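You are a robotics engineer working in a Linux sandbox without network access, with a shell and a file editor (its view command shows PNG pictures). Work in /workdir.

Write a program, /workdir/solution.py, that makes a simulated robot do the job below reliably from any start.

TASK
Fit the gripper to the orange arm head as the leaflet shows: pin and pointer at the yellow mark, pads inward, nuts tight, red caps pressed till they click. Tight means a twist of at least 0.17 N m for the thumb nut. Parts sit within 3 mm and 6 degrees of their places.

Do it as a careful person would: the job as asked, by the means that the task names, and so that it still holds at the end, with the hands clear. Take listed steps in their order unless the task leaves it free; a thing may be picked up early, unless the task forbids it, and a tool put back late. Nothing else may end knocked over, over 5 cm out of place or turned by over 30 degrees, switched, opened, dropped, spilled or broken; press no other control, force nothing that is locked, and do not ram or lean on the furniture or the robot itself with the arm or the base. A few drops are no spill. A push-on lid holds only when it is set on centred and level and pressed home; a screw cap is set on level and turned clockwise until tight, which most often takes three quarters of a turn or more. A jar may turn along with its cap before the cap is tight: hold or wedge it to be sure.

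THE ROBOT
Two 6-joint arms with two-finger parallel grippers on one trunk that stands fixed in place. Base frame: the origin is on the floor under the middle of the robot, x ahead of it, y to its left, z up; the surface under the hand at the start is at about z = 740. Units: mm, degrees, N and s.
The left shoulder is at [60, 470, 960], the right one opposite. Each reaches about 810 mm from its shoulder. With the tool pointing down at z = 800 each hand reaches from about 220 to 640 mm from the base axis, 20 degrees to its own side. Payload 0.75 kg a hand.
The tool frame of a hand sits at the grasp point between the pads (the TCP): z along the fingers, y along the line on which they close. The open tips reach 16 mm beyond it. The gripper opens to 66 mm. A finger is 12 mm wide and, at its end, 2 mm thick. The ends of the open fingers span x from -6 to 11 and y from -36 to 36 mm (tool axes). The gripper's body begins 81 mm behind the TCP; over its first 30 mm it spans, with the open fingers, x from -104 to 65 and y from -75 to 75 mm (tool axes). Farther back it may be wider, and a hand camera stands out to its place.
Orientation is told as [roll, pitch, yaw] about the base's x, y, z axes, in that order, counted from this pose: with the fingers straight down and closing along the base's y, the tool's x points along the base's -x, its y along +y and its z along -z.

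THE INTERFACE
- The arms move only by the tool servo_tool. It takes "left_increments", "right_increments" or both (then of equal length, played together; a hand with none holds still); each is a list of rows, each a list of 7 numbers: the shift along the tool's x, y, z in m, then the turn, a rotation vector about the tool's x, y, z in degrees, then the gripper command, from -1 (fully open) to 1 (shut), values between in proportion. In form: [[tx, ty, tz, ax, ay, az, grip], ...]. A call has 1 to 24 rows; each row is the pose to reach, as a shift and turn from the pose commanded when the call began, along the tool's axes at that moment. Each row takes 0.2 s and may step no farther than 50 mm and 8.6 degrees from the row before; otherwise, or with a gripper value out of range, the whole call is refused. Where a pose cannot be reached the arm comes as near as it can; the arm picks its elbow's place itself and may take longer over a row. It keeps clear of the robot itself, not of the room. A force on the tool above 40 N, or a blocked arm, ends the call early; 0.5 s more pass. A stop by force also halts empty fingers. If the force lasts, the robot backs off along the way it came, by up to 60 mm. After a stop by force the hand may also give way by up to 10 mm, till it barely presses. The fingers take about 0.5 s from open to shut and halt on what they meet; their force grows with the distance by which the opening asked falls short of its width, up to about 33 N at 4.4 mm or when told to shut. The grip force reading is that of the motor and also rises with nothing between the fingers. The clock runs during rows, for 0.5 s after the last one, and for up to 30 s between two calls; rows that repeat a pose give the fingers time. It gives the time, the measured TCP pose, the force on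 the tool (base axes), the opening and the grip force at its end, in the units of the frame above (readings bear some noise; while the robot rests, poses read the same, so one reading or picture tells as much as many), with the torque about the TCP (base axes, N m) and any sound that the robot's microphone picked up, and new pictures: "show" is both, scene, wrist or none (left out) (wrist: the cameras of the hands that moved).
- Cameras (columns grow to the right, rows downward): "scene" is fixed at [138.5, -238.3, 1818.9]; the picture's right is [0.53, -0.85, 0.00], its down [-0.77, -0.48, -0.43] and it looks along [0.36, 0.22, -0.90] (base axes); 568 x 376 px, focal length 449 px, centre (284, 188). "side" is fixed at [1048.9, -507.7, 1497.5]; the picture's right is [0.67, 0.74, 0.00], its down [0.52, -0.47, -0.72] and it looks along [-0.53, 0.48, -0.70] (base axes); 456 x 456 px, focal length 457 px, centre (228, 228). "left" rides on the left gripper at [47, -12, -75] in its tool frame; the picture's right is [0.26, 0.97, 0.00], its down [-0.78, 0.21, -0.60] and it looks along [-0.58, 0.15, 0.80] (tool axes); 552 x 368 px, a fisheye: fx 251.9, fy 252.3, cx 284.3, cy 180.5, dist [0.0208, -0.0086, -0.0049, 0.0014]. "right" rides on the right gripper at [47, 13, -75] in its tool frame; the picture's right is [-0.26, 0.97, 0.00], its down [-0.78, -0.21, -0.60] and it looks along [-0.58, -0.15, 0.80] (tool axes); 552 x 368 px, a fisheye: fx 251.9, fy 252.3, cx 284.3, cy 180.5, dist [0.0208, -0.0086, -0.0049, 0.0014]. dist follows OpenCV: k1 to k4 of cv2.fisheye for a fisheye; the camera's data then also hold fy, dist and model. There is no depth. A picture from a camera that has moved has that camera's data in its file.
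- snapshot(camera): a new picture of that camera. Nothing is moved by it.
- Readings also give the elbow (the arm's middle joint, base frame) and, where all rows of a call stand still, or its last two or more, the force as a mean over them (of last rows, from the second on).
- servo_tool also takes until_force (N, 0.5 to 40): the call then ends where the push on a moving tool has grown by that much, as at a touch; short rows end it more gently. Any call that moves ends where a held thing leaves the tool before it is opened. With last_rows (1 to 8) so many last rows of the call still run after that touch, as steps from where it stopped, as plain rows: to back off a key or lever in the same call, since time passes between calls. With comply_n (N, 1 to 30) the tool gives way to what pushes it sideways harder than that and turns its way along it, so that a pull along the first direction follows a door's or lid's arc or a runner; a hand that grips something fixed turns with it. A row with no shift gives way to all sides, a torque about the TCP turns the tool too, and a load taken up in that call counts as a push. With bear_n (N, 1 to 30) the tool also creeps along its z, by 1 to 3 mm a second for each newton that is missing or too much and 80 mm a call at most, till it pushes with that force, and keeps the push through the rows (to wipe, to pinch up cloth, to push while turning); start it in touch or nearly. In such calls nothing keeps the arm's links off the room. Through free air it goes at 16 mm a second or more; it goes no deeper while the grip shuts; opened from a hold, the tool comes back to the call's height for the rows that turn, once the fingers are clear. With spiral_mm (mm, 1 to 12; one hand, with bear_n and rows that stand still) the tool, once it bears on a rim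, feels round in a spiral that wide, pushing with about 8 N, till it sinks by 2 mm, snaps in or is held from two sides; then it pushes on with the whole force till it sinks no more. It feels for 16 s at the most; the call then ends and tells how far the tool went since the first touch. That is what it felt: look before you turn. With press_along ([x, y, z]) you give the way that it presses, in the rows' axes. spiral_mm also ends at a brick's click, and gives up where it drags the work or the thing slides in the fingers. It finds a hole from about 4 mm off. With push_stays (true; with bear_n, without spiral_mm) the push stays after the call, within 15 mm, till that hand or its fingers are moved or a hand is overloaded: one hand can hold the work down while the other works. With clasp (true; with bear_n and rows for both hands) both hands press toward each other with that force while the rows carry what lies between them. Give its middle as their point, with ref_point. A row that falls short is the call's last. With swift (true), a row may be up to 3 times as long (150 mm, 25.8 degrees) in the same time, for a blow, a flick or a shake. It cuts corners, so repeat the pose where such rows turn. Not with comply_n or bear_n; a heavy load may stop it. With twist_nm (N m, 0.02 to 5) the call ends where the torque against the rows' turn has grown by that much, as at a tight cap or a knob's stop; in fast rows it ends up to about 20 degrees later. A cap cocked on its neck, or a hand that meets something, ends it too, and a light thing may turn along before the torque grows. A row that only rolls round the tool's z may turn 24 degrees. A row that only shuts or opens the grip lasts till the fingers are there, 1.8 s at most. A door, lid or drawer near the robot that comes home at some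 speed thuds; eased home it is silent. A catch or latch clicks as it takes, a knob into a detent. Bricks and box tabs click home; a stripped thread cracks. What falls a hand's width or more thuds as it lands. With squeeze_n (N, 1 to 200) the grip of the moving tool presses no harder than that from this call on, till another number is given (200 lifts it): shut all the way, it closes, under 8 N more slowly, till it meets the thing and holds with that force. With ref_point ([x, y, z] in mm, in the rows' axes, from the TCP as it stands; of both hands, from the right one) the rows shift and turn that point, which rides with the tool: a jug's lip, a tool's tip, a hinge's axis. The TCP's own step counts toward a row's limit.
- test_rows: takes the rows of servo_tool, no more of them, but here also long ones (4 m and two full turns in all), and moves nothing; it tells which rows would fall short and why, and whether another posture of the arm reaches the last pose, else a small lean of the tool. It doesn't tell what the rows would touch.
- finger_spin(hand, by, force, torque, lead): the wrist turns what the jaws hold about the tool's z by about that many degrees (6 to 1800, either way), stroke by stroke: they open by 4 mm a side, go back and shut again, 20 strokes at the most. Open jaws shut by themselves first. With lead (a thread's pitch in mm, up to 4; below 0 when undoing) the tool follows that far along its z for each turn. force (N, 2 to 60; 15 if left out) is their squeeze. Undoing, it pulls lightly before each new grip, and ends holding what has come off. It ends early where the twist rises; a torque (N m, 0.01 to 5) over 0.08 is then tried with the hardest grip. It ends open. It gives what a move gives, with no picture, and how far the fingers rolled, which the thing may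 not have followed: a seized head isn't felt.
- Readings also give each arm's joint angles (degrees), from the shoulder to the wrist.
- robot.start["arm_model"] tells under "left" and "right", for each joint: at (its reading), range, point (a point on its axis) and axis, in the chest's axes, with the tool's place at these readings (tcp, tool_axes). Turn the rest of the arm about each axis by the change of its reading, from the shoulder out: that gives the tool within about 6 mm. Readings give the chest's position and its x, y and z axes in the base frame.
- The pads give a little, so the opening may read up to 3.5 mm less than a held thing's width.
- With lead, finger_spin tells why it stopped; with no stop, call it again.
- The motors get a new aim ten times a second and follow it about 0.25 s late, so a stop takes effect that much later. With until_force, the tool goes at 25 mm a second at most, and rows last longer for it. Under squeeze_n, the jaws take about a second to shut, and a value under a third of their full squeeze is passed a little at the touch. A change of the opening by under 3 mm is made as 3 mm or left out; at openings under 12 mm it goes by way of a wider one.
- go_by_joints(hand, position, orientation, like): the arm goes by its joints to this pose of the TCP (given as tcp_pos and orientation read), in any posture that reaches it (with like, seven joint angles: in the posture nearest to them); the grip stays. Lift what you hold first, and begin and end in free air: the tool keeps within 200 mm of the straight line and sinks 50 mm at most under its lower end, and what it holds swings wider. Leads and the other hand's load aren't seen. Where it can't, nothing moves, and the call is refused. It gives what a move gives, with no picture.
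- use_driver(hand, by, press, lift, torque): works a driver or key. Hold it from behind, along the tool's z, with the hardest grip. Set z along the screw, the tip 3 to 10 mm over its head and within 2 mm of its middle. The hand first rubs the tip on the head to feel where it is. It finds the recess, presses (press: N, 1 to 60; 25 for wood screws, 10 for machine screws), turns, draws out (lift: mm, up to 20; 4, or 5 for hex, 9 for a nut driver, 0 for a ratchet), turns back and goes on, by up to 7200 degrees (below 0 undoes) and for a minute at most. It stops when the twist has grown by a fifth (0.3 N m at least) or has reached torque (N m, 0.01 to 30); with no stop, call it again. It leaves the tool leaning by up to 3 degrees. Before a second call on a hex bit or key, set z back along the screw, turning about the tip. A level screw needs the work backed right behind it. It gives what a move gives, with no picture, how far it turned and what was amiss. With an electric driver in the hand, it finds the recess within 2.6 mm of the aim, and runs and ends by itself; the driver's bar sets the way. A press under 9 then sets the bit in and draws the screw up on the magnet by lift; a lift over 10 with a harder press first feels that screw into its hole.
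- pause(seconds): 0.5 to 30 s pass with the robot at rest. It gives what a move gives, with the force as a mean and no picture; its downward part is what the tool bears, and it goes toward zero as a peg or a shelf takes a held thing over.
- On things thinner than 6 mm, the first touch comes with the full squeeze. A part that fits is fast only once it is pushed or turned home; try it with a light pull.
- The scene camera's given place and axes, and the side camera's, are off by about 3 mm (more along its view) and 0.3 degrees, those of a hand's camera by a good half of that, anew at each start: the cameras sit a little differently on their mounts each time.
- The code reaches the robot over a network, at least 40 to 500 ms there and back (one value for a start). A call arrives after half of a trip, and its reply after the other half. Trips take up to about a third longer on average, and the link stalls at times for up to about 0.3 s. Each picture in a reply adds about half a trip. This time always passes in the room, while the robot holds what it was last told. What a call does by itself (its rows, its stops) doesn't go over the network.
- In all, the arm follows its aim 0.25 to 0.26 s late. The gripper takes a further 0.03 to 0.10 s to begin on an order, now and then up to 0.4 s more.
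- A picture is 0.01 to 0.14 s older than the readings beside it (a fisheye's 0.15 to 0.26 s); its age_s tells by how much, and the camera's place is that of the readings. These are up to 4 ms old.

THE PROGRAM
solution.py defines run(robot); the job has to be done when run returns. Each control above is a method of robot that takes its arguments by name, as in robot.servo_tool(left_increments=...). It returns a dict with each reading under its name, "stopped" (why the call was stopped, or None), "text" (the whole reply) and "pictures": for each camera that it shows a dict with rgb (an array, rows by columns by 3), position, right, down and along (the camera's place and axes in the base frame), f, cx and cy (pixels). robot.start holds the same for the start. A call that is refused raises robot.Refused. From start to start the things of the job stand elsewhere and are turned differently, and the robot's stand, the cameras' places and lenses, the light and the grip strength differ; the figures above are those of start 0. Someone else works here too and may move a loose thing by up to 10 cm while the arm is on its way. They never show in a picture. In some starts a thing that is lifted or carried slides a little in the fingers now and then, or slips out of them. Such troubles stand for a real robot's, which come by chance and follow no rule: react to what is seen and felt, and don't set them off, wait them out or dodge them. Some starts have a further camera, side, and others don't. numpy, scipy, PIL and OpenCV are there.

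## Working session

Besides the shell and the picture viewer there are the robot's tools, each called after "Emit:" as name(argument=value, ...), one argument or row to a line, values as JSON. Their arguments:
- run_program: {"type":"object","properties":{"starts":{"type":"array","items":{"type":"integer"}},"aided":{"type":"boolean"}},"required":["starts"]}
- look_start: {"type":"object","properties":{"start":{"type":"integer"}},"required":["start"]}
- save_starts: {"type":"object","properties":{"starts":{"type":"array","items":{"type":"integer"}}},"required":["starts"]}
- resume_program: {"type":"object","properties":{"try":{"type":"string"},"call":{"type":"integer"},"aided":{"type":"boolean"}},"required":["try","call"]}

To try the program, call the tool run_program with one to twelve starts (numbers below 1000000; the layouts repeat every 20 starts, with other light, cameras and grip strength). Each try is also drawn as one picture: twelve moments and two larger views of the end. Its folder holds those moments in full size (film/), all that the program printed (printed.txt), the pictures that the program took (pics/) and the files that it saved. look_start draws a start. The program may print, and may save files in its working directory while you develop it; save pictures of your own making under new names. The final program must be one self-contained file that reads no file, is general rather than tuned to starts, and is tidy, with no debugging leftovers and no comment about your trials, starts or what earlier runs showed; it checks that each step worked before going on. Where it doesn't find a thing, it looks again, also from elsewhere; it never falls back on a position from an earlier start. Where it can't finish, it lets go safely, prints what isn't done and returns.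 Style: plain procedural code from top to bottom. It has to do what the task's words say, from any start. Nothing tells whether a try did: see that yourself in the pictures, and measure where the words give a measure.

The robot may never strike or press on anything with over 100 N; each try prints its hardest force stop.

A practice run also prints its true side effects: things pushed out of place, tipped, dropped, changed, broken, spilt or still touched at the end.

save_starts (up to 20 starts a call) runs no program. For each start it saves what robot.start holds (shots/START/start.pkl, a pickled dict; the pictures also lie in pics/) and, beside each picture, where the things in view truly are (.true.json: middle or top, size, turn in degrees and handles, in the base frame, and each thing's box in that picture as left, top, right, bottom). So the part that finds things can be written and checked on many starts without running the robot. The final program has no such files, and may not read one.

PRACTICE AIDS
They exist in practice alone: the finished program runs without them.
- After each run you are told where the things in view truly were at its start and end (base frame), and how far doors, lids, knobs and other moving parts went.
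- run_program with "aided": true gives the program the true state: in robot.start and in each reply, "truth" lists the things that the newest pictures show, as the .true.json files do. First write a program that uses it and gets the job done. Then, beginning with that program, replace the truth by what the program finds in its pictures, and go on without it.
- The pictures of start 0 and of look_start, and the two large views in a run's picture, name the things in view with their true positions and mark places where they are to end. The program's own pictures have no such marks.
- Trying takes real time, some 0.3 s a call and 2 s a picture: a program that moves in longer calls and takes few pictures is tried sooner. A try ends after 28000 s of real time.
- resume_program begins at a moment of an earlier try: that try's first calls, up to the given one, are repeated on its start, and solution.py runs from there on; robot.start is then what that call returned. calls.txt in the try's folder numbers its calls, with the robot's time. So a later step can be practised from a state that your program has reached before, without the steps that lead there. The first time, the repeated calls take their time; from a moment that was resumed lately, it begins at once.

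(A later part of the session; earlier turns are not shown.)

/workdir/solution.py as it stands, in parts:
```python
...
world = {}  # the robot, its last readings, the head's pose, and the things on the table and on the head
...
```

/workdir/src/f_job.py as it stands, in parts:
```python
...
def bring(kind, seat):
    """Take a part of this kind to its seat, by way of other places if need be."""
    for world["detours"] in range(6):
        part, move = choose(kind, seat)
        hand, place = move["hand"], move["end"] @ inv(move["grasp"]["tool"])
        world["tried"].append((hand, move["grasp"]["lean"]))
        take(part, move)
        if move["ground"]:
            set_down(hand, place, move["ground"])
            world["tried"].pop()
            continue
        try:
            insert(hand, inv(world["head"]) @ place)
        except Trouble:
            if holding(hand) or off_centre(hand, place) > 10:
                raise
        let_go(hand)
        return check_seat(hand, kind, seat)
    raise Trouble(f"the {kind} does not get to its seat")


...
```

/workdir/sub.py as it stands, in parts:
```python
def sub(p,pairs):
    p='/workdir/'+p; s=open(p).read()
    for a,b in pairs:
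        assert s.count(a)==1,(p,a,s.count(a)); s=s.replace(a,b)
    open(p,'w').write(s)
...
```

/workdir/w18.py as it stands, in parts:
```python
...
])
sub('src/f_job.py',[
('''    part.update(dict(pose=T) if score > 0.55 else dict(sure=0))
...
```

```bash
cd /workdir && cat src/a_geometry.py src/b_shapes.py
```

```text
"""Fit the gripper kit to the orange arm head, in the order of the leaflet.

Units are mm, degrees and N. A pose is a 4 x 4 matrix. The parts are found with the scene camera and measured with the
hand cameras, by fitting models of their shapes to the pictures. Each arm is first calibrated on the head's flange.
"""
import itertools
import re

import cv2
import numpy as np
from scipy.optimize import least_squares
from scipy.sparse import csr_matrix
from scipy.sparse.csgraph import dijkstra
from scipy.spatial import ConvexHull
from scipy.spatial.transform import Rotation

inv, norm = np.linalg.inv, np.linalg.norm


class Trouble(Exception):
    """A step did not work."""


class Missing(Trouble):
    """A part is nowhere to be seen."""


# ---------------------------------------------------------------- poses and the arms' geometry

def pose(shift=(0, 0, 0), turn=(0, 0, 0)):
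    T = np.eye(4)
    T[:3, :3] = cv2.Rodrigues(np.radians(np.array(turn, float)))[0]
    T[:3, 3] = shift
    return T


def twist(T):
    """The shift and the turn of a pose, as six numbers."""
    return np.r_[T[:3, 3], Rotation.from_matrix(T[:3, :3]).as_rotvec(degrees=True)]


def upright(x, y, z, yaw=0.0):
    return pose((x, y, z), (0, 0, yaw))


def raised(T, height):
    return pose((0, 0, height)) @ T


def carried(T, points):
    return np.asarray(points, float) @ T[:3, :3].T + T[:3, 3]


def yaw_of(T):
    return np.degrees(np.arctan2(T[1, 0] - T[0, 1], T[0, 0] + T[1, 1]))


def tilt_of(T):
    return np.degrees(np.arccos(np.clip(T[2, 2], -1, 1)))


HANDS = ("left", "right")
SIDE = {"left": 1, "right": -1}
UPPER_ARM, FOREARM, HAND_LENGTH = np.hypot(59.5, 300), 300.05, 199.8
ELBOW_BEND = np.degrees(np.arctan2(59.5, 300))
JOINT_LOW = np.array([-168, -98, 9, -167, 7, -167])  # the joints' ranges, less what their readings may be off
JOINT_HIGH = np.array([168, 68, 170, 167, 118, 167])
DOWN = pose(turn=(0, 180, 0))
TIP = pose((5, 0, 15.5))  # the point between the fingertips, in the tool frame
OFF_CENTRE = -0.8  # where the fingers meet, along the tool's y


def shoulder(hand):
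    return np.array([60, 470 * SIDE[hand], 960.0])


def links(hand, q):
    """The frames of the six joints and of the tool at these joint angles."""
    s = -SIDE[hand]
    frames = [pose(shoulder(hand), (0, 0, s * q[0]))]
    for shift, turn in (((0, 0, 0), (0, q[1], 0)), ((59.5, 0, 300), (0, q[2], 0)), ((0, 0, FOREARM), (0, 0, s * q[3])),
                        ((0, 0, 0), (0, q[4], 0)), ((0, 0, 0), (0, 0, s * q[5])), ((0, 0, HAND_LENGTH), (0, 0, 0))):
        frames.append(frames[-1] @ pose(shift, turn))
    return frames


def forward(hand, q):
    return links(hand, q)[-1]


def jacobian(hand, q, point=None):
    """How a point of the tool shifts (mm) and the tool turns (degrees), in base axes, for a degree of each joint."""
    frames, s = links(hand, q), -SIDE[hand]
    point = frames[-1][:3, 3] if point is None else point
    axes = np.array([s * F[:3, 2] if i in (0, 3, 5) else F[:3, 1] for i, F in enumerate(frames[:6])])
    return np.c_[np.radians(np.cross(axes, [point - F[:3, 3] for F in frames[:6]])), axes].T


def difference(goal, T):
    """The shift and the turn, in base axes, that take T to the goal."""
    return np.r_[goal[:3, 3] - T[:3, 3], twist(goal @ inv(T))[3:]]


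def wrist_reach(hand, T):
    """The way from the shoulder to the wrist for this tool pose, or for each of a stack of poses."""
    return T[..., :3, 3] - HAND_LENGTH * T[..., :3, 2] - shoulder(hand)


def backward(hand, T):
    """The joint angles for this tool pose, or for each of a stack of poses."""
    s, (x, y, z) = -SIDE[hand], wrist_reach(hand, T).T
    bend = np.arccos(np.clip((x * x + y * y + z * z - UPPER_ARM ** 2 - FOREARM ** 2) / (2 * UPPER_ARM * FOREARM), -1, 1))
    heading = np.arctan2(y, x)
    rise = np.arctan2(np.hypot(x, y), z) - np.arctan2(FOREARM * np.sin(bend), UPPER_ARM + FOREARM * np.cos(bend))
    ch, sh, cp, sp = np.cos(heading), np.sin(heading), np.cos(rise + bend), np.sin(rise + bend)
    forearm = np.array([[ch * cp, sh * cp, -sp], [-sh, ch, 0 * sh], [ch * sp, sh * sp, cp]])
    M = np.einsum("ij...,...jk->ik...", forearm, T[..., :3, :3])
    q = [s * heading, rise, bend, s * np.arctan2(M[1, 2], M[0, 2]), np.arccos(np.clip(M[2, 2], -1, 1)),
         s * np.arctan2(M[2, 1], -M[2, 0])]
    return np.degrees(q).T + [0, -ELBOW_BEND, ELBOW_BEND, 0, 0, 0]


def tool_at(point, yaw=0.0, lean=0.0):
    """The tool pose with the fingertips at this point, leant about the closing line so that they point towards yaw."""
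    return pose(point, (0, 0, yaw)) @ pose(turn=(0, -lean, 0)) @ DOWN @ inv(TIP)


# ---------------------------------------------------------------- shapes
# A model is a list of convex solids. Each has a colour for its top and one for its sides (None: no sure colour), and
# tells which of its edges show in a picture: t(op), b(ottom), v(ertical), and f(ar) for an end that faces away.

COLOURS = ("table", "grey", "dark", "yellow", "red", "orange", "blue", "hole", "lit", "shade")


def slab(outline, z0, z1, top=None, side=None, edges="tbv"):
    corners = np.array(outline, float)
    along = np.roll(corners, -1, 0) - corners
    out = np.c_[along[:, 1], -along[:, 0]] / norm(along, axis=1)[:, None]
    planes = np.r_[np.c_[out, np.zeros(len(out)), -(out * corners).sum(1)], [[0, 0, -1, z0], [0, 0, 1, -z1]]]
    centre = corners.mean(0)
    return dict(corners=corners, planes=planes, centre=centre, radius=norm(corners - centre, axis=1).max(),
                z=(z0, z1), colours=(side, top), edges=edges)


def block(x0, x1, y0, y1, z0, z1, *looks):
    return slab([(x0, y0), (x1, y0), (x1, y1), (x0, y1)], z0, z1, *looks)


def strip(length, width, corner, z0, z1, *looks):
    x, y = length / 2, width / 2
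    half = [(x, corner - y), (x, y - corner), (x - corner, y), (corner - x, y)]
    return slab(half + [(-a, -b) for a, b in half], z0, z1, *looks)


def rod(x, y, radius, z0, z1, top=None, side=None, edges="tbv"):
    return dict(centre=np.array([x, y], float), radius=radius, z=(z0, z1), colours=(side, top), edges=edges)


def spot(x, y, radius, z, colour=None):
    return rod(x, y, radius, z - 0.01, z + 0.03 - radius / 1000, colour, None, "t")


def spot_below(radius, z):
    return rod(0, 0, radius, z - 0.03, z, None, None, "b")


def placed(model, T):
    """The model as it stands upright at this pose."""
    flat, solids = upright(*T[:3, 3], yaw_of(T)), []
    for s in model:
        rest = (s["z"][0] + T[2, 3], s["z"][1] + T[2, 3], s["colours"][1], s["colours"][0], s["edges"])
        if "corners" in s:
            solids.append(slab(s["corners"] @ flat[:2, :2].T + flat[:2, 3], *rest))
        else:
            solids.append(rod(*(flat[:2, :2] @ s["centre"] + flat[:2, 3]), s["radius"], *rest))
    return solids


TABLE_Z, FLANGE_Z = 740.0, 840.0
GROUNDS = dict(table=TABLE_Z, dark=750.0, orange=816.0, grey=FLANGE_Z, blue=852.0)  # where a part may rest, by colour
STUD_Y, PIN_Y, POST_X = 60.0, 35.0, 43.3
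ROBOT_STAND = dict(block(-300, 160, -640, 640, 0, 835), margin=12)

# The head's origin is the middle of the flange's face; the yellow mark lies towards -y.
HEAD = [block(-107, 170, -108, 108, -100, -90, "dark", None, ""), rod(0, 0, 90, -90, -22, "orange", "orange", ""),
        block(60, 140, -66, 66, -90, -24, "orange", "orange", ""), block(140, 168, -25, 25, -90, -35, None, None, ""),
        rod(0, 0, 76, -22, 0, "grey", None, "t"), spot(0, 0, 14.6, 0),
        block(-12.6, 12.6, -98.7, -75, -19, -3, "yellow", "yellow"), block(-12.6, 12.6, 75, 98.7, -19, -3, "blue", "blue"),
        spot(0, -PIN_Y, 11.4, 0, "yellow"), spot(0, -PIN_Y, 7.2, 0), spot(0, PIN_Y, 11.4, 0, "blue"), spot(0, PIN_Y, 7.2, 0),
        rod(0, -STUD_Y, 4, 0, 37), rod(0, STUD_Y, 4, 0, 37),
        *(rod(x, y, 12, -90, -85, None, None, "") for x in (-92, 152) for y in (-93, 93))]

# A part's origin is the middle of its underside. The plate's pin hole and the body's pointer lie towards +x, the
# finger's pad towards -y.
CARRIAGE = [block(-15, 15, -24, 14.7, 42.2, 47.5, "grey"), block(-5, 5, -5, 5, 47.5, 58.5, "grey"),
            rod(0, 0, 3.6, 58.5, 68.4, None, None, "tv")]
MODELS = {
    "pin": [rod(0, 0, 6, 1.2, 23.8, "dark", "dark", "fv"), rod(0, 0, 5, 23.8, 25, None, "dark", "t"),
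            rod(0, 0, 5, 0, 1.2, None, None, "b")],
    "ring": [rod(0, 0, 14, 1.2, 24, "yellow", "yellow"), spot(0, 0, 9, 24.4, "hole"), spot_below(9, 0.8)],
    "plate": [strip(147.6, 50, 8, 0, 12, "blue", "blue"), spot(0, 0, 15.3, 12), spot(PIN_Y, 0, 7.4, 12, "hole"),
              spot(STUD_Y, 0, 5.3, 12, "hole"), spot(-STUD_Y, 0, 5.3, 12, "hole")],
    "body": [block(-20, 20, -62, 62, 0.5, 42.2, "dark", "dark"), strip(148, 32, 6.4, 0, 8, "grey"),
             slab([(74, -9.4), (86.5, 0), (74, 9.4)], 0, 8, "yellow", "yellow"),
             block(-8, 8, -19.3, 19.3, 42, 42.6, "grey", None, "t"), block(-14, 14, -68, -62, 6, 18, None, None, ""),
             spot(STUD_Y, 0, 4.8, 8), spot(-STUD_Y, 0, 4.8, 8)]
    + placed(CARRIAGE, upright(0, POST_X, 0)) + placed(CARRIAGE, upright(0, -POST_X, 0, 180)),
    "washer": [rod(0, 0, 11, 0.5, 8.5, "grey"), spot(0, 0, 4.5, 8.9, "hole"), spot_below(4.5, 0.1)],
    "nut": [rod(0, 0, 12.15, 10.2, 24.2, "lit", "yellow"), rod(0, 0, 9, 0, 10.2, None, None, "bv"), spot_below(4.3, 0)],
    "finger": [block(-12, 12, -15.3, 12, 0, 12, "grey"), block(-12, 12, -24, -15.3, 0, 54.8, "grey"),
               block(-10, 10, -28, -24, 27, 53, "dark", "dark"), block(-5.5, 5.5, -5.5, 5.5, -0.03, 12.03, "hole", "hole", "tb")],
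    "cap": [rod(0, 0, 8.85, 0, 14.1, "red", "red"), rod(0, 0, 5.9, 14.1, 16.8, "red", "red", "t"), spot_below(4.2, 0),
            rod(0, 0, 2.8, -0.06, 0, None, "shade", ""), rod(0, 0, 2.6, 16.8, 16.83, "lit", None, "")],
}
ROUND = ("pin", "ring", "washer", "nut", "cap")
REVERSIBLE = ("pin", "ring", "washer")  # the same either way up

# The ways in which a part that has fallen may lie, besides upright.
FALLEN = {"pin": [pose((0, 0, 6), (0, 90, 0))], "ring": [pose((0, 0, 14), (0, 90, 0))], "washer": [pose((0, 0, 11), (0, 90, 0))],
          "nut": [pose((0, 0, 12), (0, 90, 0)), pose((0, 0, 24), (0, 180, 0))],
          "cap": [pose((0, 0, 9), (0, 90, 0)), pose((0, 0, 17), (0, 180, 0)), pose((0, 0, 16.3), (0, 135, 0))],
          "finger": [pose((0, 0, 12), (0, 90, 0)), pose((0, 0, 12), (0, -90, 0)), pose((0, 0, 23.7), (81.6, 0, 0)),
                     pose((0, 0, 16.6), (-122.5, 0, 0))]}
FALLEN_MODELS = dict(MODELS, nut=[dict(s, colours=("yellow", "yellow")) for s in MODELS["nut"][:2]] + MODELS["nut"][2:],
                     washer=[rod(0, 0, 11, 0.5, 8.5, "shade", "grey"), rod(0, 0, 11, 0.44, 0.5, None, "shade", ""),
                             spot(0, 0, 4.5, 8.9), spot_below(4.5, 0.1)])

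# One of the robot's fingers, as sections along the tool's z: z, x from, x to, and how far its inner and outer faces
# stand outside the opening.
JAW = np.array([[15.5, 0.6, 9.9, 0, 1.5], [0, -5, 12.9, 1.6, 7.1], [-20, -12.5, 16.6, 3.8, 17], [-38, -19.6, 20.1, 5.8, 25],
                [-46, -24, 30, 6.7, 26], [-58, -27, 31, 8, 27], [-62, -27, 18, 8, 27], [-84, -20, 18, 8, 27]])


def jaw_corners(section, opening, side):
    z, x0, x1, inner, outer = section
    return np.array([[x, side * (opening / 2 + y), z] for x, y in ((x0, inner), (x1, inner), (x1, outer), (x0, outer))])


def jaw_solids(opening):
    """Both fingers in the tool frame, a little oversize, as what they hide in a hand camera's picture."""
    hulls = [ConvexHull(np.concatenate([jaw_corners(s, opening, side) for s in part]))
             for side in (1, -1) for part in (JAW[:4], JAW[3:7], JAW[6:])]
    return [dict(planes=hull.equations - [0, 0, 0, 0.9]) for hull in hulls]


def extent(model):
    """The middle of a model and the radius of a ball round it."""
    low = np.min([np.r_[s["corners"].min(0) if "corners" in s else s["centre"] - s["radius"], s["z"][0]] for s in model], 0)
    high = np.max([np.r_[s["corners"].max(0) if "corners" in s else s["centre"] + s["radius"], s["z"][1]] for s in model], 0)
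    return (low + high) / 2, np.hypot((high - low)[:2].max(), high[2] - low[2]) / 2


def within(model, low, high):
    """The solids that may reach into the box between these corners."""
    return [s for s in model if s["z"][1] > low[2] and low[0] - s["radius"] < s["centre"][0] < high[0] + s["radius"]
            and low[1] - s["radius"] < s["centre"][1] < high[1] + s["radius"]]


def cast(model, origin, rays):
    """For each ray: how far it goes before it meets the model, and the index of the colour there (-1: none sure)."""
    nearest, colour = np.full(len(rays), np.inf), np.full(len(rays), -1)
    rays = np.where(abs(rays) < 1e-9, 1e-9, rays)
    for s in model:
        if "planes" in s:
            slope = s["planes"][:, :3] @ rays.T
            t = -(s["planes"] @ np.r_[origin, 1])[:, None] / slope
            enter, leave = np.where(slope < 0, t, 0).max(0), np.where(slope > 0, t, np.inf).min(0)
        else:
            d, a = origin[:2] - s["centre"], rays[:, 0] ** 2 + rays[:, 1] ** 2
            mid = -(rays[:, :2] @ d) / a
            half = np.sqrt(np.maximum(mid ** 2 - (d @ d - s["radius"] ** 2) / a, 0))
            t = (np.array(s["z"])[:, None] - origin[2]) / rays[:, 2]
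            enter, leave = np.maximum(np.maximum(mid - half, t.min(0)), 0), np.minimum(mid + half, t.max(0))
        hit = (enter < leave) & (enter < nearest)
        nearest[hit] = enter[hit]
        if "colours" in s:
            side, top = (COLOURS.index(c) if c else -1 for c in s["colours"])
            colour[hit] = np.where(origin[2] + enter[hit] * rays[hit, 2] > s["z"][1] - 1e-3, top, side)
    return nearest, colour


def edge_points(model, eye, spacing):
    """Points along the model's edges as seen from the eye, and the edges' directions there."""
    points, directions, lines = [], [], []
    for s in model:
        z0, z1 = s["z"]
        levels = [z for flag, z, far in (("b", z0, eye[2] > z0), ("t", z1, eye[2] < z1))
                  if flag in s["edges"] or far and "f" in s["edges"]]
        if "corners" in s:
            posts = s["corners"]
            lines += [((*a, z), (*b, z)) for z in levels for a, b in zip(posts, np.roll(posts, -1, 0))]
        else:
            count = max(12, int(2 * np.pi * s["radius"] / spacing))
            angles = np.arange(count) * 2 * np.pi / count
            out = np.c_[np.cos(angles), np.sin(angles)]
            for z in levels:
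                points.append(np.c_[s["centre"] + s["radius"] * out, np.full(count, z)])
                directions.append(np.c_[-out[:, 1], out[:, 0], np.zeros(count)])
            d = eye[:2] - s["centre"]
            grazing = np.arctan2(d[1], d[0]) + np.arccos(min(1, s["radius"] / norm(d))) * np.array([1, -1])
            posts = s["centre"] + s["radius"] * np.c_[np.cos(grazing), np.sin(grazing)]
        if "v" in s["edges"]:
            lines += [((*a, z0), (*a, z1)) for a in posts]
    for a, b in np.array(lines):
        count = max(2, int(norm(b - a) / spacing))
        points.append(a + np.outer((np.arange(count) + 0.7) / (count + 0.4), b - a))
        directions.append(np.tile((b - a) / norm(b - a), (count, 1)))
    return np.concatenate(points), np.concatenate(directions)


OUTLINES = {kind: edge_points([dict(s, edges="tbv") for s in model], np.array([1e3, 0, 0]), 8)[0] for kind, model in MODELS.items()}
MIDDLES = {kind: extent(model)[0] * [0, 1, 1] for kind, model in MODELS.items()}
SIZES = {kind: extent(model)[1] for kind, model in MODELS.items()}


def model_of(kind, T):
    return MODELS[kind] if T[2, 2] > 0.9 else FALLEN_MODELS[kind]


def middle_of(kind, T):
    return carried(T, MIDDLES[kind])


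def spun(kind, T, angle):
    """The pose of a part after a turn about the vertical through its middle."""
    pivot = pose(middle_of(kind, T))
    return pivot @ pose(turn=(0, 0, angle)) @ inv(pivot) @ T


def resting(kind, rest, place):
    """The pose of a part that rests in this way with its middle over this place."""
    return pose(place - middle_of(kind, rest) * [1, 1, 0]) @ rest


def spins_freely(kind, T):
    return kind in ROUND and abs(T[2, 2]) > 0.9


def solids_of(kind, T):
    """The room that a part takes up at this pose."""
    if T[2, 2] > 0.98:
        return placed(MODELS[kind], T)
    points = carried(T, OUTLINES[kind])
    return [slab(points[ConvexHull(points[:, :2]).vertices, :2], points[:, 2].min(), points[:, 2].max())]


def distances(model, points):
    """How far each point stays outside the model's solids, taken as columns that reach down to the table."""
    least = np.full(len(points), np.inf)
    for s in model:
        if "planes" in s:
            beside = (s["planes"][:-2, :2] @ points[:, :2].T + s["planes"][:-2, 3:]).max(0)
        else:
            beside = norm(points[:, :2] - s["centre"], axis=1) - s["radius"]
        least = np.minimum(least, np.maximum(beside, points[:, 2] - s["z"][1]) - s.get("margin", 0))
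    return least
```

```bash
cd /workdir && cat src/c_vision.py
```

```text
# ---------------------------------------------------------------- pictures
# A view holds a picture, its camera's lens and pose, a map for each colour, and the robot's fingers in front of it.

def ramp(value, low, high):
    return np.clip((value - low) / (high - low), 0, 1)


def table_colour(rgb):
    """The colour of the green table in this picture, or None where too little of it shows."""
    pixels = rgb[::2, ::2].reshape(-1, 3).astype(np.float32)
    green = (pixels[:, 1] > 1.07 * pixels[:, 0]) & (pixels[:, 1] > 1.07 * pixels[:, 2]) & (pixels[:, 1] > 50)
    return np.median(pixels[green], 0) if green.mean() > 0.04 else None


def colour_maps(smooth, table):
    """How well each pixel goes with each of the colours, after balancing the picture on the table's green."""
    balanced = smooth * np.float32([117, 150, 122] / table)
    bright = balanced.max(2) / 150
    r, g, b = np.log(balanced + 8).transpose(2, 0, 1)
    green, warm = ramp(g - (r + b) / 2, 0.09, 0.17), (r - b) / 2
    plain = 1 - ramp(abs(warm), 0.1, 0.22)
    table = green * plain * ramp(bright, 0.25, 0.45)
    dark = np.maximum((1 - table) * plain * ramp(bright, 0.95, 0.6), ramp(bright, 0.42, 0.28))
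    yellow = ramp(g - b, 0.22, 0.45) * ramp(warm, 0.08, 0.2) * ramp(r - g, 0.65, 0.45)
    red, shade = ramp(r - g, 0.2, 0.55) * ramp(g - b, 0.45, 0.25), ramp(bright, 0.85, 0.6)
    return np.dstack([table, (1 - green) * plain * ramp(bright, 0.4, 0.65), dark, yellow, red,
                      ramp(r - g, 0.35, 0.55) * ramp(g - b, 0.15, 0.35), ramp(-warm, 0.15, 0.3),
                      np.maximum.reduce([table, dark, shade]), np.maximum(yellow, red) * (1 - shade), shade])


def camera_pose(picture):
    T = pose(picture["position"])
    T[:3, :3] = Rotation.from_matrix(np.transpose([picture[axis] for axis in ("right", "down", "along")])).as_matrix()
    return T


def make_view(picture, camera, table):
    smooth = cv2.GaussianBlur(picture["rgb"].astype(np.float32), (0, 0), 0.6)
    return dict(lens=picture, pose=camera, smooth=smooth, maps=colour_maps(smooth, table), jaws=[], tool=np.eye(4))


def pixels_of(view, points):
    lens, (x, y, z) = view["lens"], carried(inv(view["pose"]), points).T
    if lens.get("model") != "fisheye":
        z = np.maximum(z, 1e-6)
        return np.c_[lens["cx"] - 0.5 + lens["f"] * x / z, lens["cy"] - 0.5 + lens["f"] * y / z]
    off_axis = np.maximum(np.hypot(x, y), 1e-9)
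    angle = np.minimum(np.arctan2(off_axis, z), 1.5)
    scale = angle * np.polyval([*lens["dist"][::-1], 1], angle ** 2) / off_axis
    return np.c_[lens["cx"] + lens["f"] * scale * x, lens["cy"] + lens["fy"] * scale * y]


def sample(image, pixels):
    """The image's values at a grid of pixel positions."""
    pixels = np.clip(pixels, -9, 9999).astype(np.float32)
    return cv2.remap(image, pixels[..., 0], pixels[..., 1], cv2.INTER_LINEAR)


def shown(view, points, others=(), depth=0.0):
    """Which points lie in the picture and are not hidden by the fingers or the other solids (up to depth behind them)."""
    eye, lens, pixels = view["pose"][:3, 3], view["lens"], pixels_of(view, points)
    seen = ((pixels > 3) & (pixels < np.array(view["smooth"].shape[1::-1]) - 4)).all(1)
    if view["jaws"]:
        seen &= np.hypot(pixels[:, 0] - lens["cx"], pixels[:, 1] - lens["cy"]) < 1.05 * lens["f"]
    rays, to_tool = points[seen] - eye, inv(view["tool"])
    rays *= 1 + (depth - 0.5) / norm(rays, axis=1)[:, None]
    ends = np.r_[[eye], eye + rays]
    seen[seen] = ((cast(within(others, ends.min(0), ends.max(0)), eye, rays)[0] > 1)
                  & (cast(view["jaws"], carried(to_tool, eye), rays @ to_tool[:3, :3].T)[0] > 1))
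    return seen


def best_of(options):
    return max(options, key=lambda option: option[0])


def score_colours(maps, known, colour, body):
    """How well an image of colour indices goes with the colour maps, for each shift. Only known cells count."""
    misfit, weight, total = np.full(np.subtract(known.shape, body.shape) + 1, -1e-3), 1e-3, 0
    for index in np.unique(colour[colour >= 0]):
        mask = (colour == index).astype(np.float32)
        agree = cv2.matchTemplate(maps[..., index] * known, mask / mask.sum(), cv2.TM_CCORR)
        share, say = 1 if known.all() else cv2.matchTemplate(known, mask / mask.sum(), cv2.TM_CCORR), mask.sum() ** 0.4
        misfit = misfit + say * share * np.log(0.04 + 0.96 * np.clip(agree / (share + 1e-3), 0, 1))
        weight, total = weight + say * share, total + say
    inside = 1 if known.all() else cv2.matchTemplate(known, np.float32(body / body.sum()), cv2.TM_CCORR)
    return np.exp(misfit / (weight + 1e-3 * total)) * np.clip(0.85 + 0.15 * inside, 0, 1) * ramp(inside, 0.05, 0.45)


def match_colours(view, model, T, reach, others=(), ground="table", turns=(0,)):
    """Slide the model's image by up to reach mm over the picture, at each of these turns about the vertical.

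    With a ground, the model rests on a level surface of that colour. Gives the best score (0 to 1) and the pose there.
    """
    middle, radius = extent(model)
    eye, target = view["pose"][:3, 3], carried(T, middle)
    line = (target - eye) / norm(target - eye)
    across = np.cross(line, view["pose"][:3, 1])
    across = np.array([across, np.cross(line, across)]) / norm(across)
    cell = min(radius / 13, 3.0)
    inner, slide = int(radius * 1.15 / cell) + 4, int(np.ceil(reach / cell))
    steps = np.arange(-inner - slide, inner + slide + 1) * cell
    grid = target + steps[:, None, None] * across[1] + steps[None, :, None] * across[0]
    points, size, core = grid.reshape(-1, 3), len(steps), slice(slide, len(steps) - slide)
    others = [s for s in others if not ground or s["z"][1] > GROUNDS[ground] + 3]
    known = shown(view, points, others, 3 * radius if ground else 0).reshape(size, size).astype(np.float32)
    maps, options = sample(view["maps"], pixels_of(view, points).reshape(size, size, 2)), []
    for turn in turns:
        turned = pose(target, (0, 0, turn)) @ pose(-target) @ T
        depth, colour = cast(model, carried(inv(turned), eye), (grid[core, core].reshape(-1, 3) - eye) @ turned[:3, :3])
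        body, colour = np.isfinite(depth).reshape(2 * inner + 1, -1).astype(np.uint8), colour.reshape(2 * inner + 1, -1)
        if ground:
            colour[(cv2.dilate(body, np.ones((7, 7))) > 0) & (body == 0)] = COLOURS.index(ground)
        scores = score_colours(maps, known, colour, body)
        row, column = np.unravel_index(scores.argmax(), scores.shape)
        ray = grid[inner + row, inner + column] - eye
        ray *= (target[2] - eye[2]) / min(ray[2], -1e-3) if ground else norm(target - eye) / norm(ray)
        options.append((float(scores[row, column]), pose(eye + ray - target) @ turned))
    return best_of(options)


def nearest_edges(view, pixels, normals, width):
    """For each pixel: how far along its normal the likeliest edge lies, and how clear that edge is (0 to 1)."""
    steps = np.arange(-int(5 * width + 3), int(5 * width + 3) + 1) * 0.5
    profile = sample(view["smooth"], pixels[:, None] + normals[:, None] * steps[:, None])
    slope = norm(profile[:, 2:] - profile[:, :-2], axis=2)
    before, here, after, steps = slope[:, :-2], slope[:, 1:-1], slope[:, 2:], steps[2:-2]
    clear = here ** 2 / (here ** 2 + 64) * (here > before) * (here >= after)
    best = np.arange(len(pixels)), (clear * np.exp(-0.5 * (steps / width) ** 2)).argmax(1)
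    fine = 0.25 * (before - after)[best] / np.minimum((before - 2 * here + after)[best], -1e-6)
    return steps[best[1]] + np.clip(fine, -0.5, 0.5), clear[best]


def fit_edges(view, model, T, spread, widths=(3, 2, 1.5, 1), others=(), pivot=None):
    """Move the model till its edges lie on the picture's. Spread tells how unsure its pose is, in the pivot's frame.

    Gives the share of its edges that were found, the pose, and what the picture tells about it (an information matrix).
    """
    pivot = T if pivot is None else pivot
    local, eye, x = inv(pivot) @ T, view["pose"][:3, 3], np.zeros(6)
    prior = np.diag(1 / np.array(spread, float) ** 2)
    for width in widths:
        now = pivot @ pose(x[:3], x[3:]) @ local
        own_eye = carried(inv(now), eye)
        points, directions = edge_points(model, own_eye, 3 * norm(own_eye) / view["lens"]["f"])
        rays = points - own_eye
        seen = (cast(model, own_eye, rays)[0] > 1 - 0.5 / norm(rays, axis=1)) & shown(view, carried(now, points), others)
        if seen.sum() < 8:
            return 0.0, T, np.zeros((6, 6))
        points, directions = points[seen], directions[seen]
        pixels = pixels_of(view, carried(now, points))
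        normals = (pixels_of(view, carried(now, points + 0.1 * directions)) - pixels)[:, ::-1] * [-1, 1]
        normals /= norm(normals, axis=1)[:, None] + 1e-9
        miss, clear = nearest_edges(view, pixels, normals, width)
        moved = [pixels_of(view, carried(pivot @ pose(y[:3], y[3:]) @ local, points)) for y in x + 0.01 * np.eye(6)]
        slope, step = ((np.array(moved) - pixels) * normals).sum(2).T / 0.01, np.zeros(6)
        for _ in range(8):
            weight = clear / (1 + ((miss - slope @ step) / (0.6 * width)) ** 2) ** 2
            information = slope.T @ (weight[:, None] * slope)
            step = np.linalg.solve(information + prior, slope.T @ (weight * miss) - prior @ x)
        x += step
    found = (ramp(clear, 0.1, 0.5) * ramp(abs(miss - slope @ step), 1.4, 0.7)).mean()
    return float(found), pivot @ pose(x[:3], x[3:]) @ local, information


# ---------------------------------------------------------------- finding things on the table

MAP_CELL = 2.0
MAP_X, MAP_Y = np.meshgrid(np.arange(170, 900, MAP_CELL), np.arange(-640, 640, MAP_CELL), indexing="ij")
MAIN_COLOUR = dict(pin="dark", ring="yellow", plate="blue", body="grey", washer="grey", nut="yellow", finger="grey", cap="red")
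LOOK_ALIKE = dict(plate=(0, 180), body=(0, 180), finger=(0, 45, -45, 90, -90, 180))  # turns that are easily mixed up


def map_points(mask, z):
    return np.c_[MAP_X[mask], MAP_Y[mask], np.full(mask.sum(), z)]


def from_above(view, z, others=()):
    """The colour maps on a level plane, and where that plane is in sight."""
    points = map_points(np.ones(MAP_X.shape, bool), z)
    seen = shown(view, points, others) & (distances(others, points - [0, 0, 20]) > 6)
    return sample(view["maps"], pixels_of(view, points).reshape(*MAP_X.shape, 2)), seen.reshape(MAP_X.shape)


def patches(mask):
    """The connected patches of a map, largest first, each as a mask."""
    _, labels, stats, _ = cv2.connectedComponentsWithStats(mask.astype(np.uint8))
    return [labels == i + 1 for i in np.argsort(-stats[1:, cv2.CC_STAT_AREA]) if stats[i + 1, cv2.CC_STAT_AREA] >= 12]


def disc(size):
    return cv2.getStructuringElement(cv2.MORPH_ELLIPSE, (int(size / MAP_CELL) | 1,) * 2)


def opened(mask, size):
    return cv2.morphologyEx(mask.astype(np.uint8), cv2.MORPH_OPEN, disc(size)) > 0


def grown(mask, size):
    return cv2.dilate(mask.astype(np.uint8), disc(2 * size)) > 0


def find_head(view):
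    """The score and the pose of the arm head in a view from afar."""
    maps, seen = from_above(view, FLANGE_Z - 20)
    best = (0.0, None)
    for patch in patches(opened((maps[..., COLOURS.index("orange")] > 0.5) & seen, 8))[:2]:
        for yaw in range(0, 360, 20):
            guess = upright(MAP_X[patch].mean(), MAP_Y[patch].mean(), FLANGE_Z, yaw) @ pose((-50, 0, 0))
            best = max(best, match_colours(view, HEAD, guess, 70, ground=None), key=lambda match: match[0])
    if best[1] is None:
        return best
    eye, line = view["pose"][:3, 3], best[1][:3, 3] - view["pose"][:3, 3]
    level = upright(*(eye + line * (FLANGE_Z - eye[2]) / line[2]), yaw_of(best[1]))
    score, T = max((match_colours(view, HEAD, level @ pose(turn=(0, 0, turn)), 9, ground=None)
                    for turn in range(-12, 13, 4)), key=lambda match: match[0])
    return score, fit_edges(view, HEAD, upright(*T[:2, 3], FLANGE_Z, yaw_of(T)), (5, 5, 0.1, 0.01, 0.01, 4), (2, 1.5, 1))[1]


def distance_to(mask):
    return MAP_CELL * cv2.distanceTransform((~mask).astype(np.uint8), cv2.DIST_L2, 5)


def map_table(views, head):
    """A map of the distance to the table's edge, and the walls: the leaflet's stand and what lies beyond the table.

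    Walls are wide patches that no view shows green. They rise in steps, each given as its top and the distance to it.
    """
    bare, seen, table = np.zeros((3, *MAP_X.shape), bool)
    for view in views:
        maps, in_sight = from_above(view, TABLE_Z, head)
        bare, seen = bare | opened(in_sight & (maps[..., 0] > 0.6), 14), seen | in_sight
    cv2.fillConvexPoly(table.view(np.uint8), cv2.convexHull(cv2.findNonZero(opened(bare, 40).view(np.uint8))), 1)
    behind = np.maximum.accumulate(opened(seen & ~bare & (MAP_X > 340), 136), 0)
    widened = cv2.dilate(behind.astype(np.uint8), np.ones((1, 41))) > 0
    return distance_to(~table), [(TABLE_Z + top, distance_to(behind & np.pad(widened, ((cells, 0), (0, 0)))[:len(behind)]))
                                 for cells, top in ((0, 80), (15, 160), (35, 280))]


def on_map(grid, points):
    cells = ((points[:, :2] - [MAP_X[0, 0], MAP_Y[0, 0]]) / MAP_CELL + 0.5).astype(int)
    return grid[tuple(np.clip(cells, 0, np.array(grid.shape) - 1).T)]


def share_shown(view, kind, T, others):
    return shown(view, carried(T, OUTLINES[kind]) + [0, 0, 2], others).mean()


def measure_part(view, kind, T, others, ground="table"):
    """Fit a part that rests on this ground at about this pose. Gives a score and its pose."""
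    model, free, fits = model_of(kind, T), spins_freely(kind, T), []
    slid = match_colours(view, model, T, 10, others, ground, (0,) if free else (-14, -7, 0, 7, 14))[1]
    for start in [slid] if norm((slid - T)[:3, 3]) < 3 else [slid, T]:
        spread = (4, 4, 0.6, 0.01, 0.01, 0.01 if free else 8)
        found, fit, _ = fit_edges(view, model, start, spread, (4, 3, 2, 1.5, 1), others, pose(middle_of(kind, start)))
        fits.append((np.sqrt(found * match_colours(view, model, fit, 1, others, ground)[0]), fit))
    return best_of(fits)


def may_be(kind, patch, maps):
    """Whether a patch on the map shows enough of this part's colour."""
    return maps[patch, COLOURS.index(MAIN_COLOUR[kind])].sum() * MAP_CELL ** 2 > 0.08 * SIZES[kind] ** 2


def explain_patch(view, patch, maps, kinds, others):
    """The upright part that explains most of a patch, as (score, kind, pose, the cells that it covers), or None."""
    cells, eye, options = map_points(patch, TABLE_Z + 6), view["pose"][:3, 3], []
    (x, y), radius = cv2.minEnclosingCircle(np.float32(cells[:, :2]))
    for kind in [kind for kind in kinds if may_be(kind, patch, maps) and radius > 0.3 * SIZES[kind]]:
        reach = min(max(radius - SIZES[kind], 0), 80) + 0.6 * SIZES[kind] + 4
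        score, T = match_colours(view, MODELS[kind], upright(x, y, TABLE_Z), reach, others,
                                 turns=(0,) if kind in ROUND else range(0, 360, 20))
        if score > 0.5:
            score, T = best_of(measure_part(view, kind, spun(kind, T, turn), others) for turn in LOOK_ALIKE.get(kind, (0,)))
            covered = patch.copy()
            covered[patch] = np.isfinite(cast(placed(MODELS[kind], T), eye, cells - eye)[0])
            if score > 0.62 and covered.sum() * MAP_CELL ** 2 > 0.3 * SIZES[kind] ** 2:
                options.append((score, kind, T, covered))
    return max(options, key=lambda option: option[0] * option[3].sum() ** 0.12, default=None)


def sighting(view, kind, T, score, others, ground="table"):
    """A loose part as this view shows it. It is the surer the nearer it is and the more of it shows."""
    sure = score * (0.5 + 0.5 * share_shown(view, kind, T, others)) * (1 - norm(T[:3, 3] - view["pose"][:3, 3]) / 2500)
    return dict(kind=kind, pose=T, ground=ground, sure=sure, fresh=True)


def find_parts(view, kinds, others, area):
    """The parts of these kinds that stand upright on this area of the table in a hand camera's view."""
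    maps, seen = from_above(view, TABLE_Z + 6, others)
    parts, waiting = [], patches(opened((maps[..., 0] < 0.5) & seen & area, 5))
    while waiting:
        patch = waiting.pop()
        best = explain_patch(view, patch, maps, kinds, others)
        if best:
            score, kind, T, covered = best
            parts.append(sighting(view, kind, T, score, others))
            waiting += patches(opened(patch & ~grown(covered, 7), 7))
    return parts


def tell_rest(views, kind, place, others, ground):
    """How a part that has fallen rests at about this place, judged from all these views. Gives a score and its pose."""
    rests = [resting(kind, rest, (*place[:2], GROUNDS[ground])) for rest in [np.eye(4)] + FALLEN.get(kind, [])]
    options = [(0.0, spun(kind, T, turn)) for T in rests for turn in ((0,) if spins_freely(kind, T) else range(0, 360, 30))]
    for view in views:
        fits = [(score, *measure_part(view, kind, T, others, ground)) for score, T in options]
        options = sorted(((before + score, T) for before, score, T in fits), key=lambda option: -option[0])[:14]
    return options[0][0] / len(views), options[0][1]


def find_fallen(view, kind, solids, area):
    """Parts of this kind that rest in any way, on this area of the table or on the head, beside the known solids."""
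    eye, parts = view["pose"][:3, 3], []
    for ground, level in GROUNDS.items():
        bare = grown(area, 40) if ground == "table" else np.hypot(MAP_X - solids[1]["centre"][0], MAP_Y - solids[1]["centre"][1]) < 200
        rays = map_points(bare, level) - eye
        depth, colour = cast(solids, eye, rays)
        bare[bare] = depth > 1 if ground == "table" else (colour == COLOURS.index(ground)) & (abs(depth - 1) * -rays[:, 2] < 3)
        maps, seen = from_above(view, level)
        for patch in patches(opened(~grown(~bare, 3) & seen & (maps[..., COLOURS.index(ground)] < 0.5), 5)):
            cells = map_points(patch, level)
            if area[patch].mean() > 0.4 and may_be(kind, patch, maps) and np.ptp(cells, axis=0).max() < 3.5 * SIZES[kind]:
                place = cells.mean(0) + (eye - cells.mean(0)) * min(0.5 * SIZES[kind], 14) / (eye[2] - level)
                score, T = tell_rest([view], kind, place, solids, ground)
                if score > 0.6:
                    parts.append(sighting(view, kind, T, score, solids, ground))
    return parts
```

```bash
cd /workdir && sed -n 295,360p src/d_motion.py
```

```text
def vantages(hand, kind, T, distance, solids):
    """Tool poses from which this hand's camera sees a part at this pose well, best first and well apart."""
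    middle, outline = middle_of(kind, T), carried(T, OUTLINES[kind]) + [0, 0, 1]
    heading, shape, options, chosen = np.degrees(np.arctan2(*(middle - shoulder(hand))[1::-1])), hand_points(66), [], []
    for yaw, lean, more in itertools.product(range(-75, 76, 25), (-30, -10, 10, 25, 40, 55), (0, 30, 70)):
        stand = tool_at(middle, heading + yaw, lean) @ pose((0.25 * (distance + more), 0, -distance - more))
        if np.isfinite(strain(hand, stand)) and clearance(stand, shape, solids) > 15:
            eye = (stand @ arms[hand]["mount"])[:3, 3]
            hidden = (cast(solids, eye, outline - eye)[0] < 1).mean()
            options.append((0.4 * strain(hand, stand) + 8 * hidden + more / 40 + (lean / 50) ** 2, stand, eye))
    for _, stand, eye in sorted(options, key=lambda option: option[0]):
        if all(norm(eye - other) > 90 for _, other in chosen):
            chosen.append((stand, eye))
    return [stand for stand, _ in chosen]


def look_from(hand, stand):
    travel(hand, stand)
    grip(hand, 66, 2)
    return look(hand)


def rest_pose(hand):
    return tool_at((100, 225 * SIDE[hand], 1030), -80 * SIDE[hand])


def take_over(hand):
    """Go to the rest pose by the joints; from then on the commanded pose is known."""
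    T = rest_pose(hand)
    ask("go_by_joints", hand=hand, position=T[:3, 3].tolist(),
        orientation=Rotation.from_matrix((T @ DOWN)[:3, :3]).as_euler("xyz", degrees=True).tolist())
    arms[hand]["sent"] = T


def park(hand):
    if norm(tool(hand)[:3, 3] - rest_pose(hand)[:3, 3]) > 60:
        travel(hand, rest_pose(hand))
        take_over(hand)


# ---------------------------------------------------------------- calibration
# The joints stand some degrees from where they are read. Pictures of the flange tell by how much.

def refine_calibration():
    """Fit the head's pose, the joints' offsets and the cameras' mounts to all sightings of the head."""
    def unpack(x):
        own = {hand: (y[:6], arms[hand]["given mount"] @ pose(y[6:9], y[9:])) for hand, y in zip(HANDS, x[4:].reshape(2, 12))}
        return upright(*x[:4]), own

    def misses(x):
        head, own = unpack(x)
        seen = [weight @ twist(inv(head) @ forward(hand, q + own[hand][0]) @ own[hand][1] @ T)
                for hand, q, T, weight in world["sightings"]]
        return np.r_[np.concatenate(seen), (x - world["first guess"]) / spread]

    spread = np.r_[7, 7, 1, 0.4, np.tile([1, 1, 1, 4, 4, 4, 1.2, 1.2, 1.2, 0.2, 0.2, 0.2], 2)]
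    world["calibration"] = least_squares(misses, world["calibration"], loss="soft_l1", f_scale=2, x_scale=spread, max_nfev=12).x
    world["head"], own = unpack(world["calibration"])
    for hand in HANDS:
        arms[hand]["offsets"], arms[hand]["mount"] = own[hand]


def sight_head(hand, view, rough):
    """Measure the head in this view and add that to the calibration. Tells whether it was seen well."""
```

```bash
cd /workdir && export OMP_NUM_THREADS=1 && python - <<'E'
from sub import *
sub('src/f_job.py',[('''    for world["detours"] in range(6):
        part, move''','''    for detours in range(6):
        world["detours"] = detours
        part, move''')])
E
: > exp/blob.py; ./b.sh && timeout 500 python -u smoke.py 30 2>&1 | tail -3; wc solution.py; grep -n "open(\|pickle\|_D\b" solution.py; rm -rf src_037; cp -r src src_037
```

```text
smoke ok
 1872 12955 95188 solution.py
```

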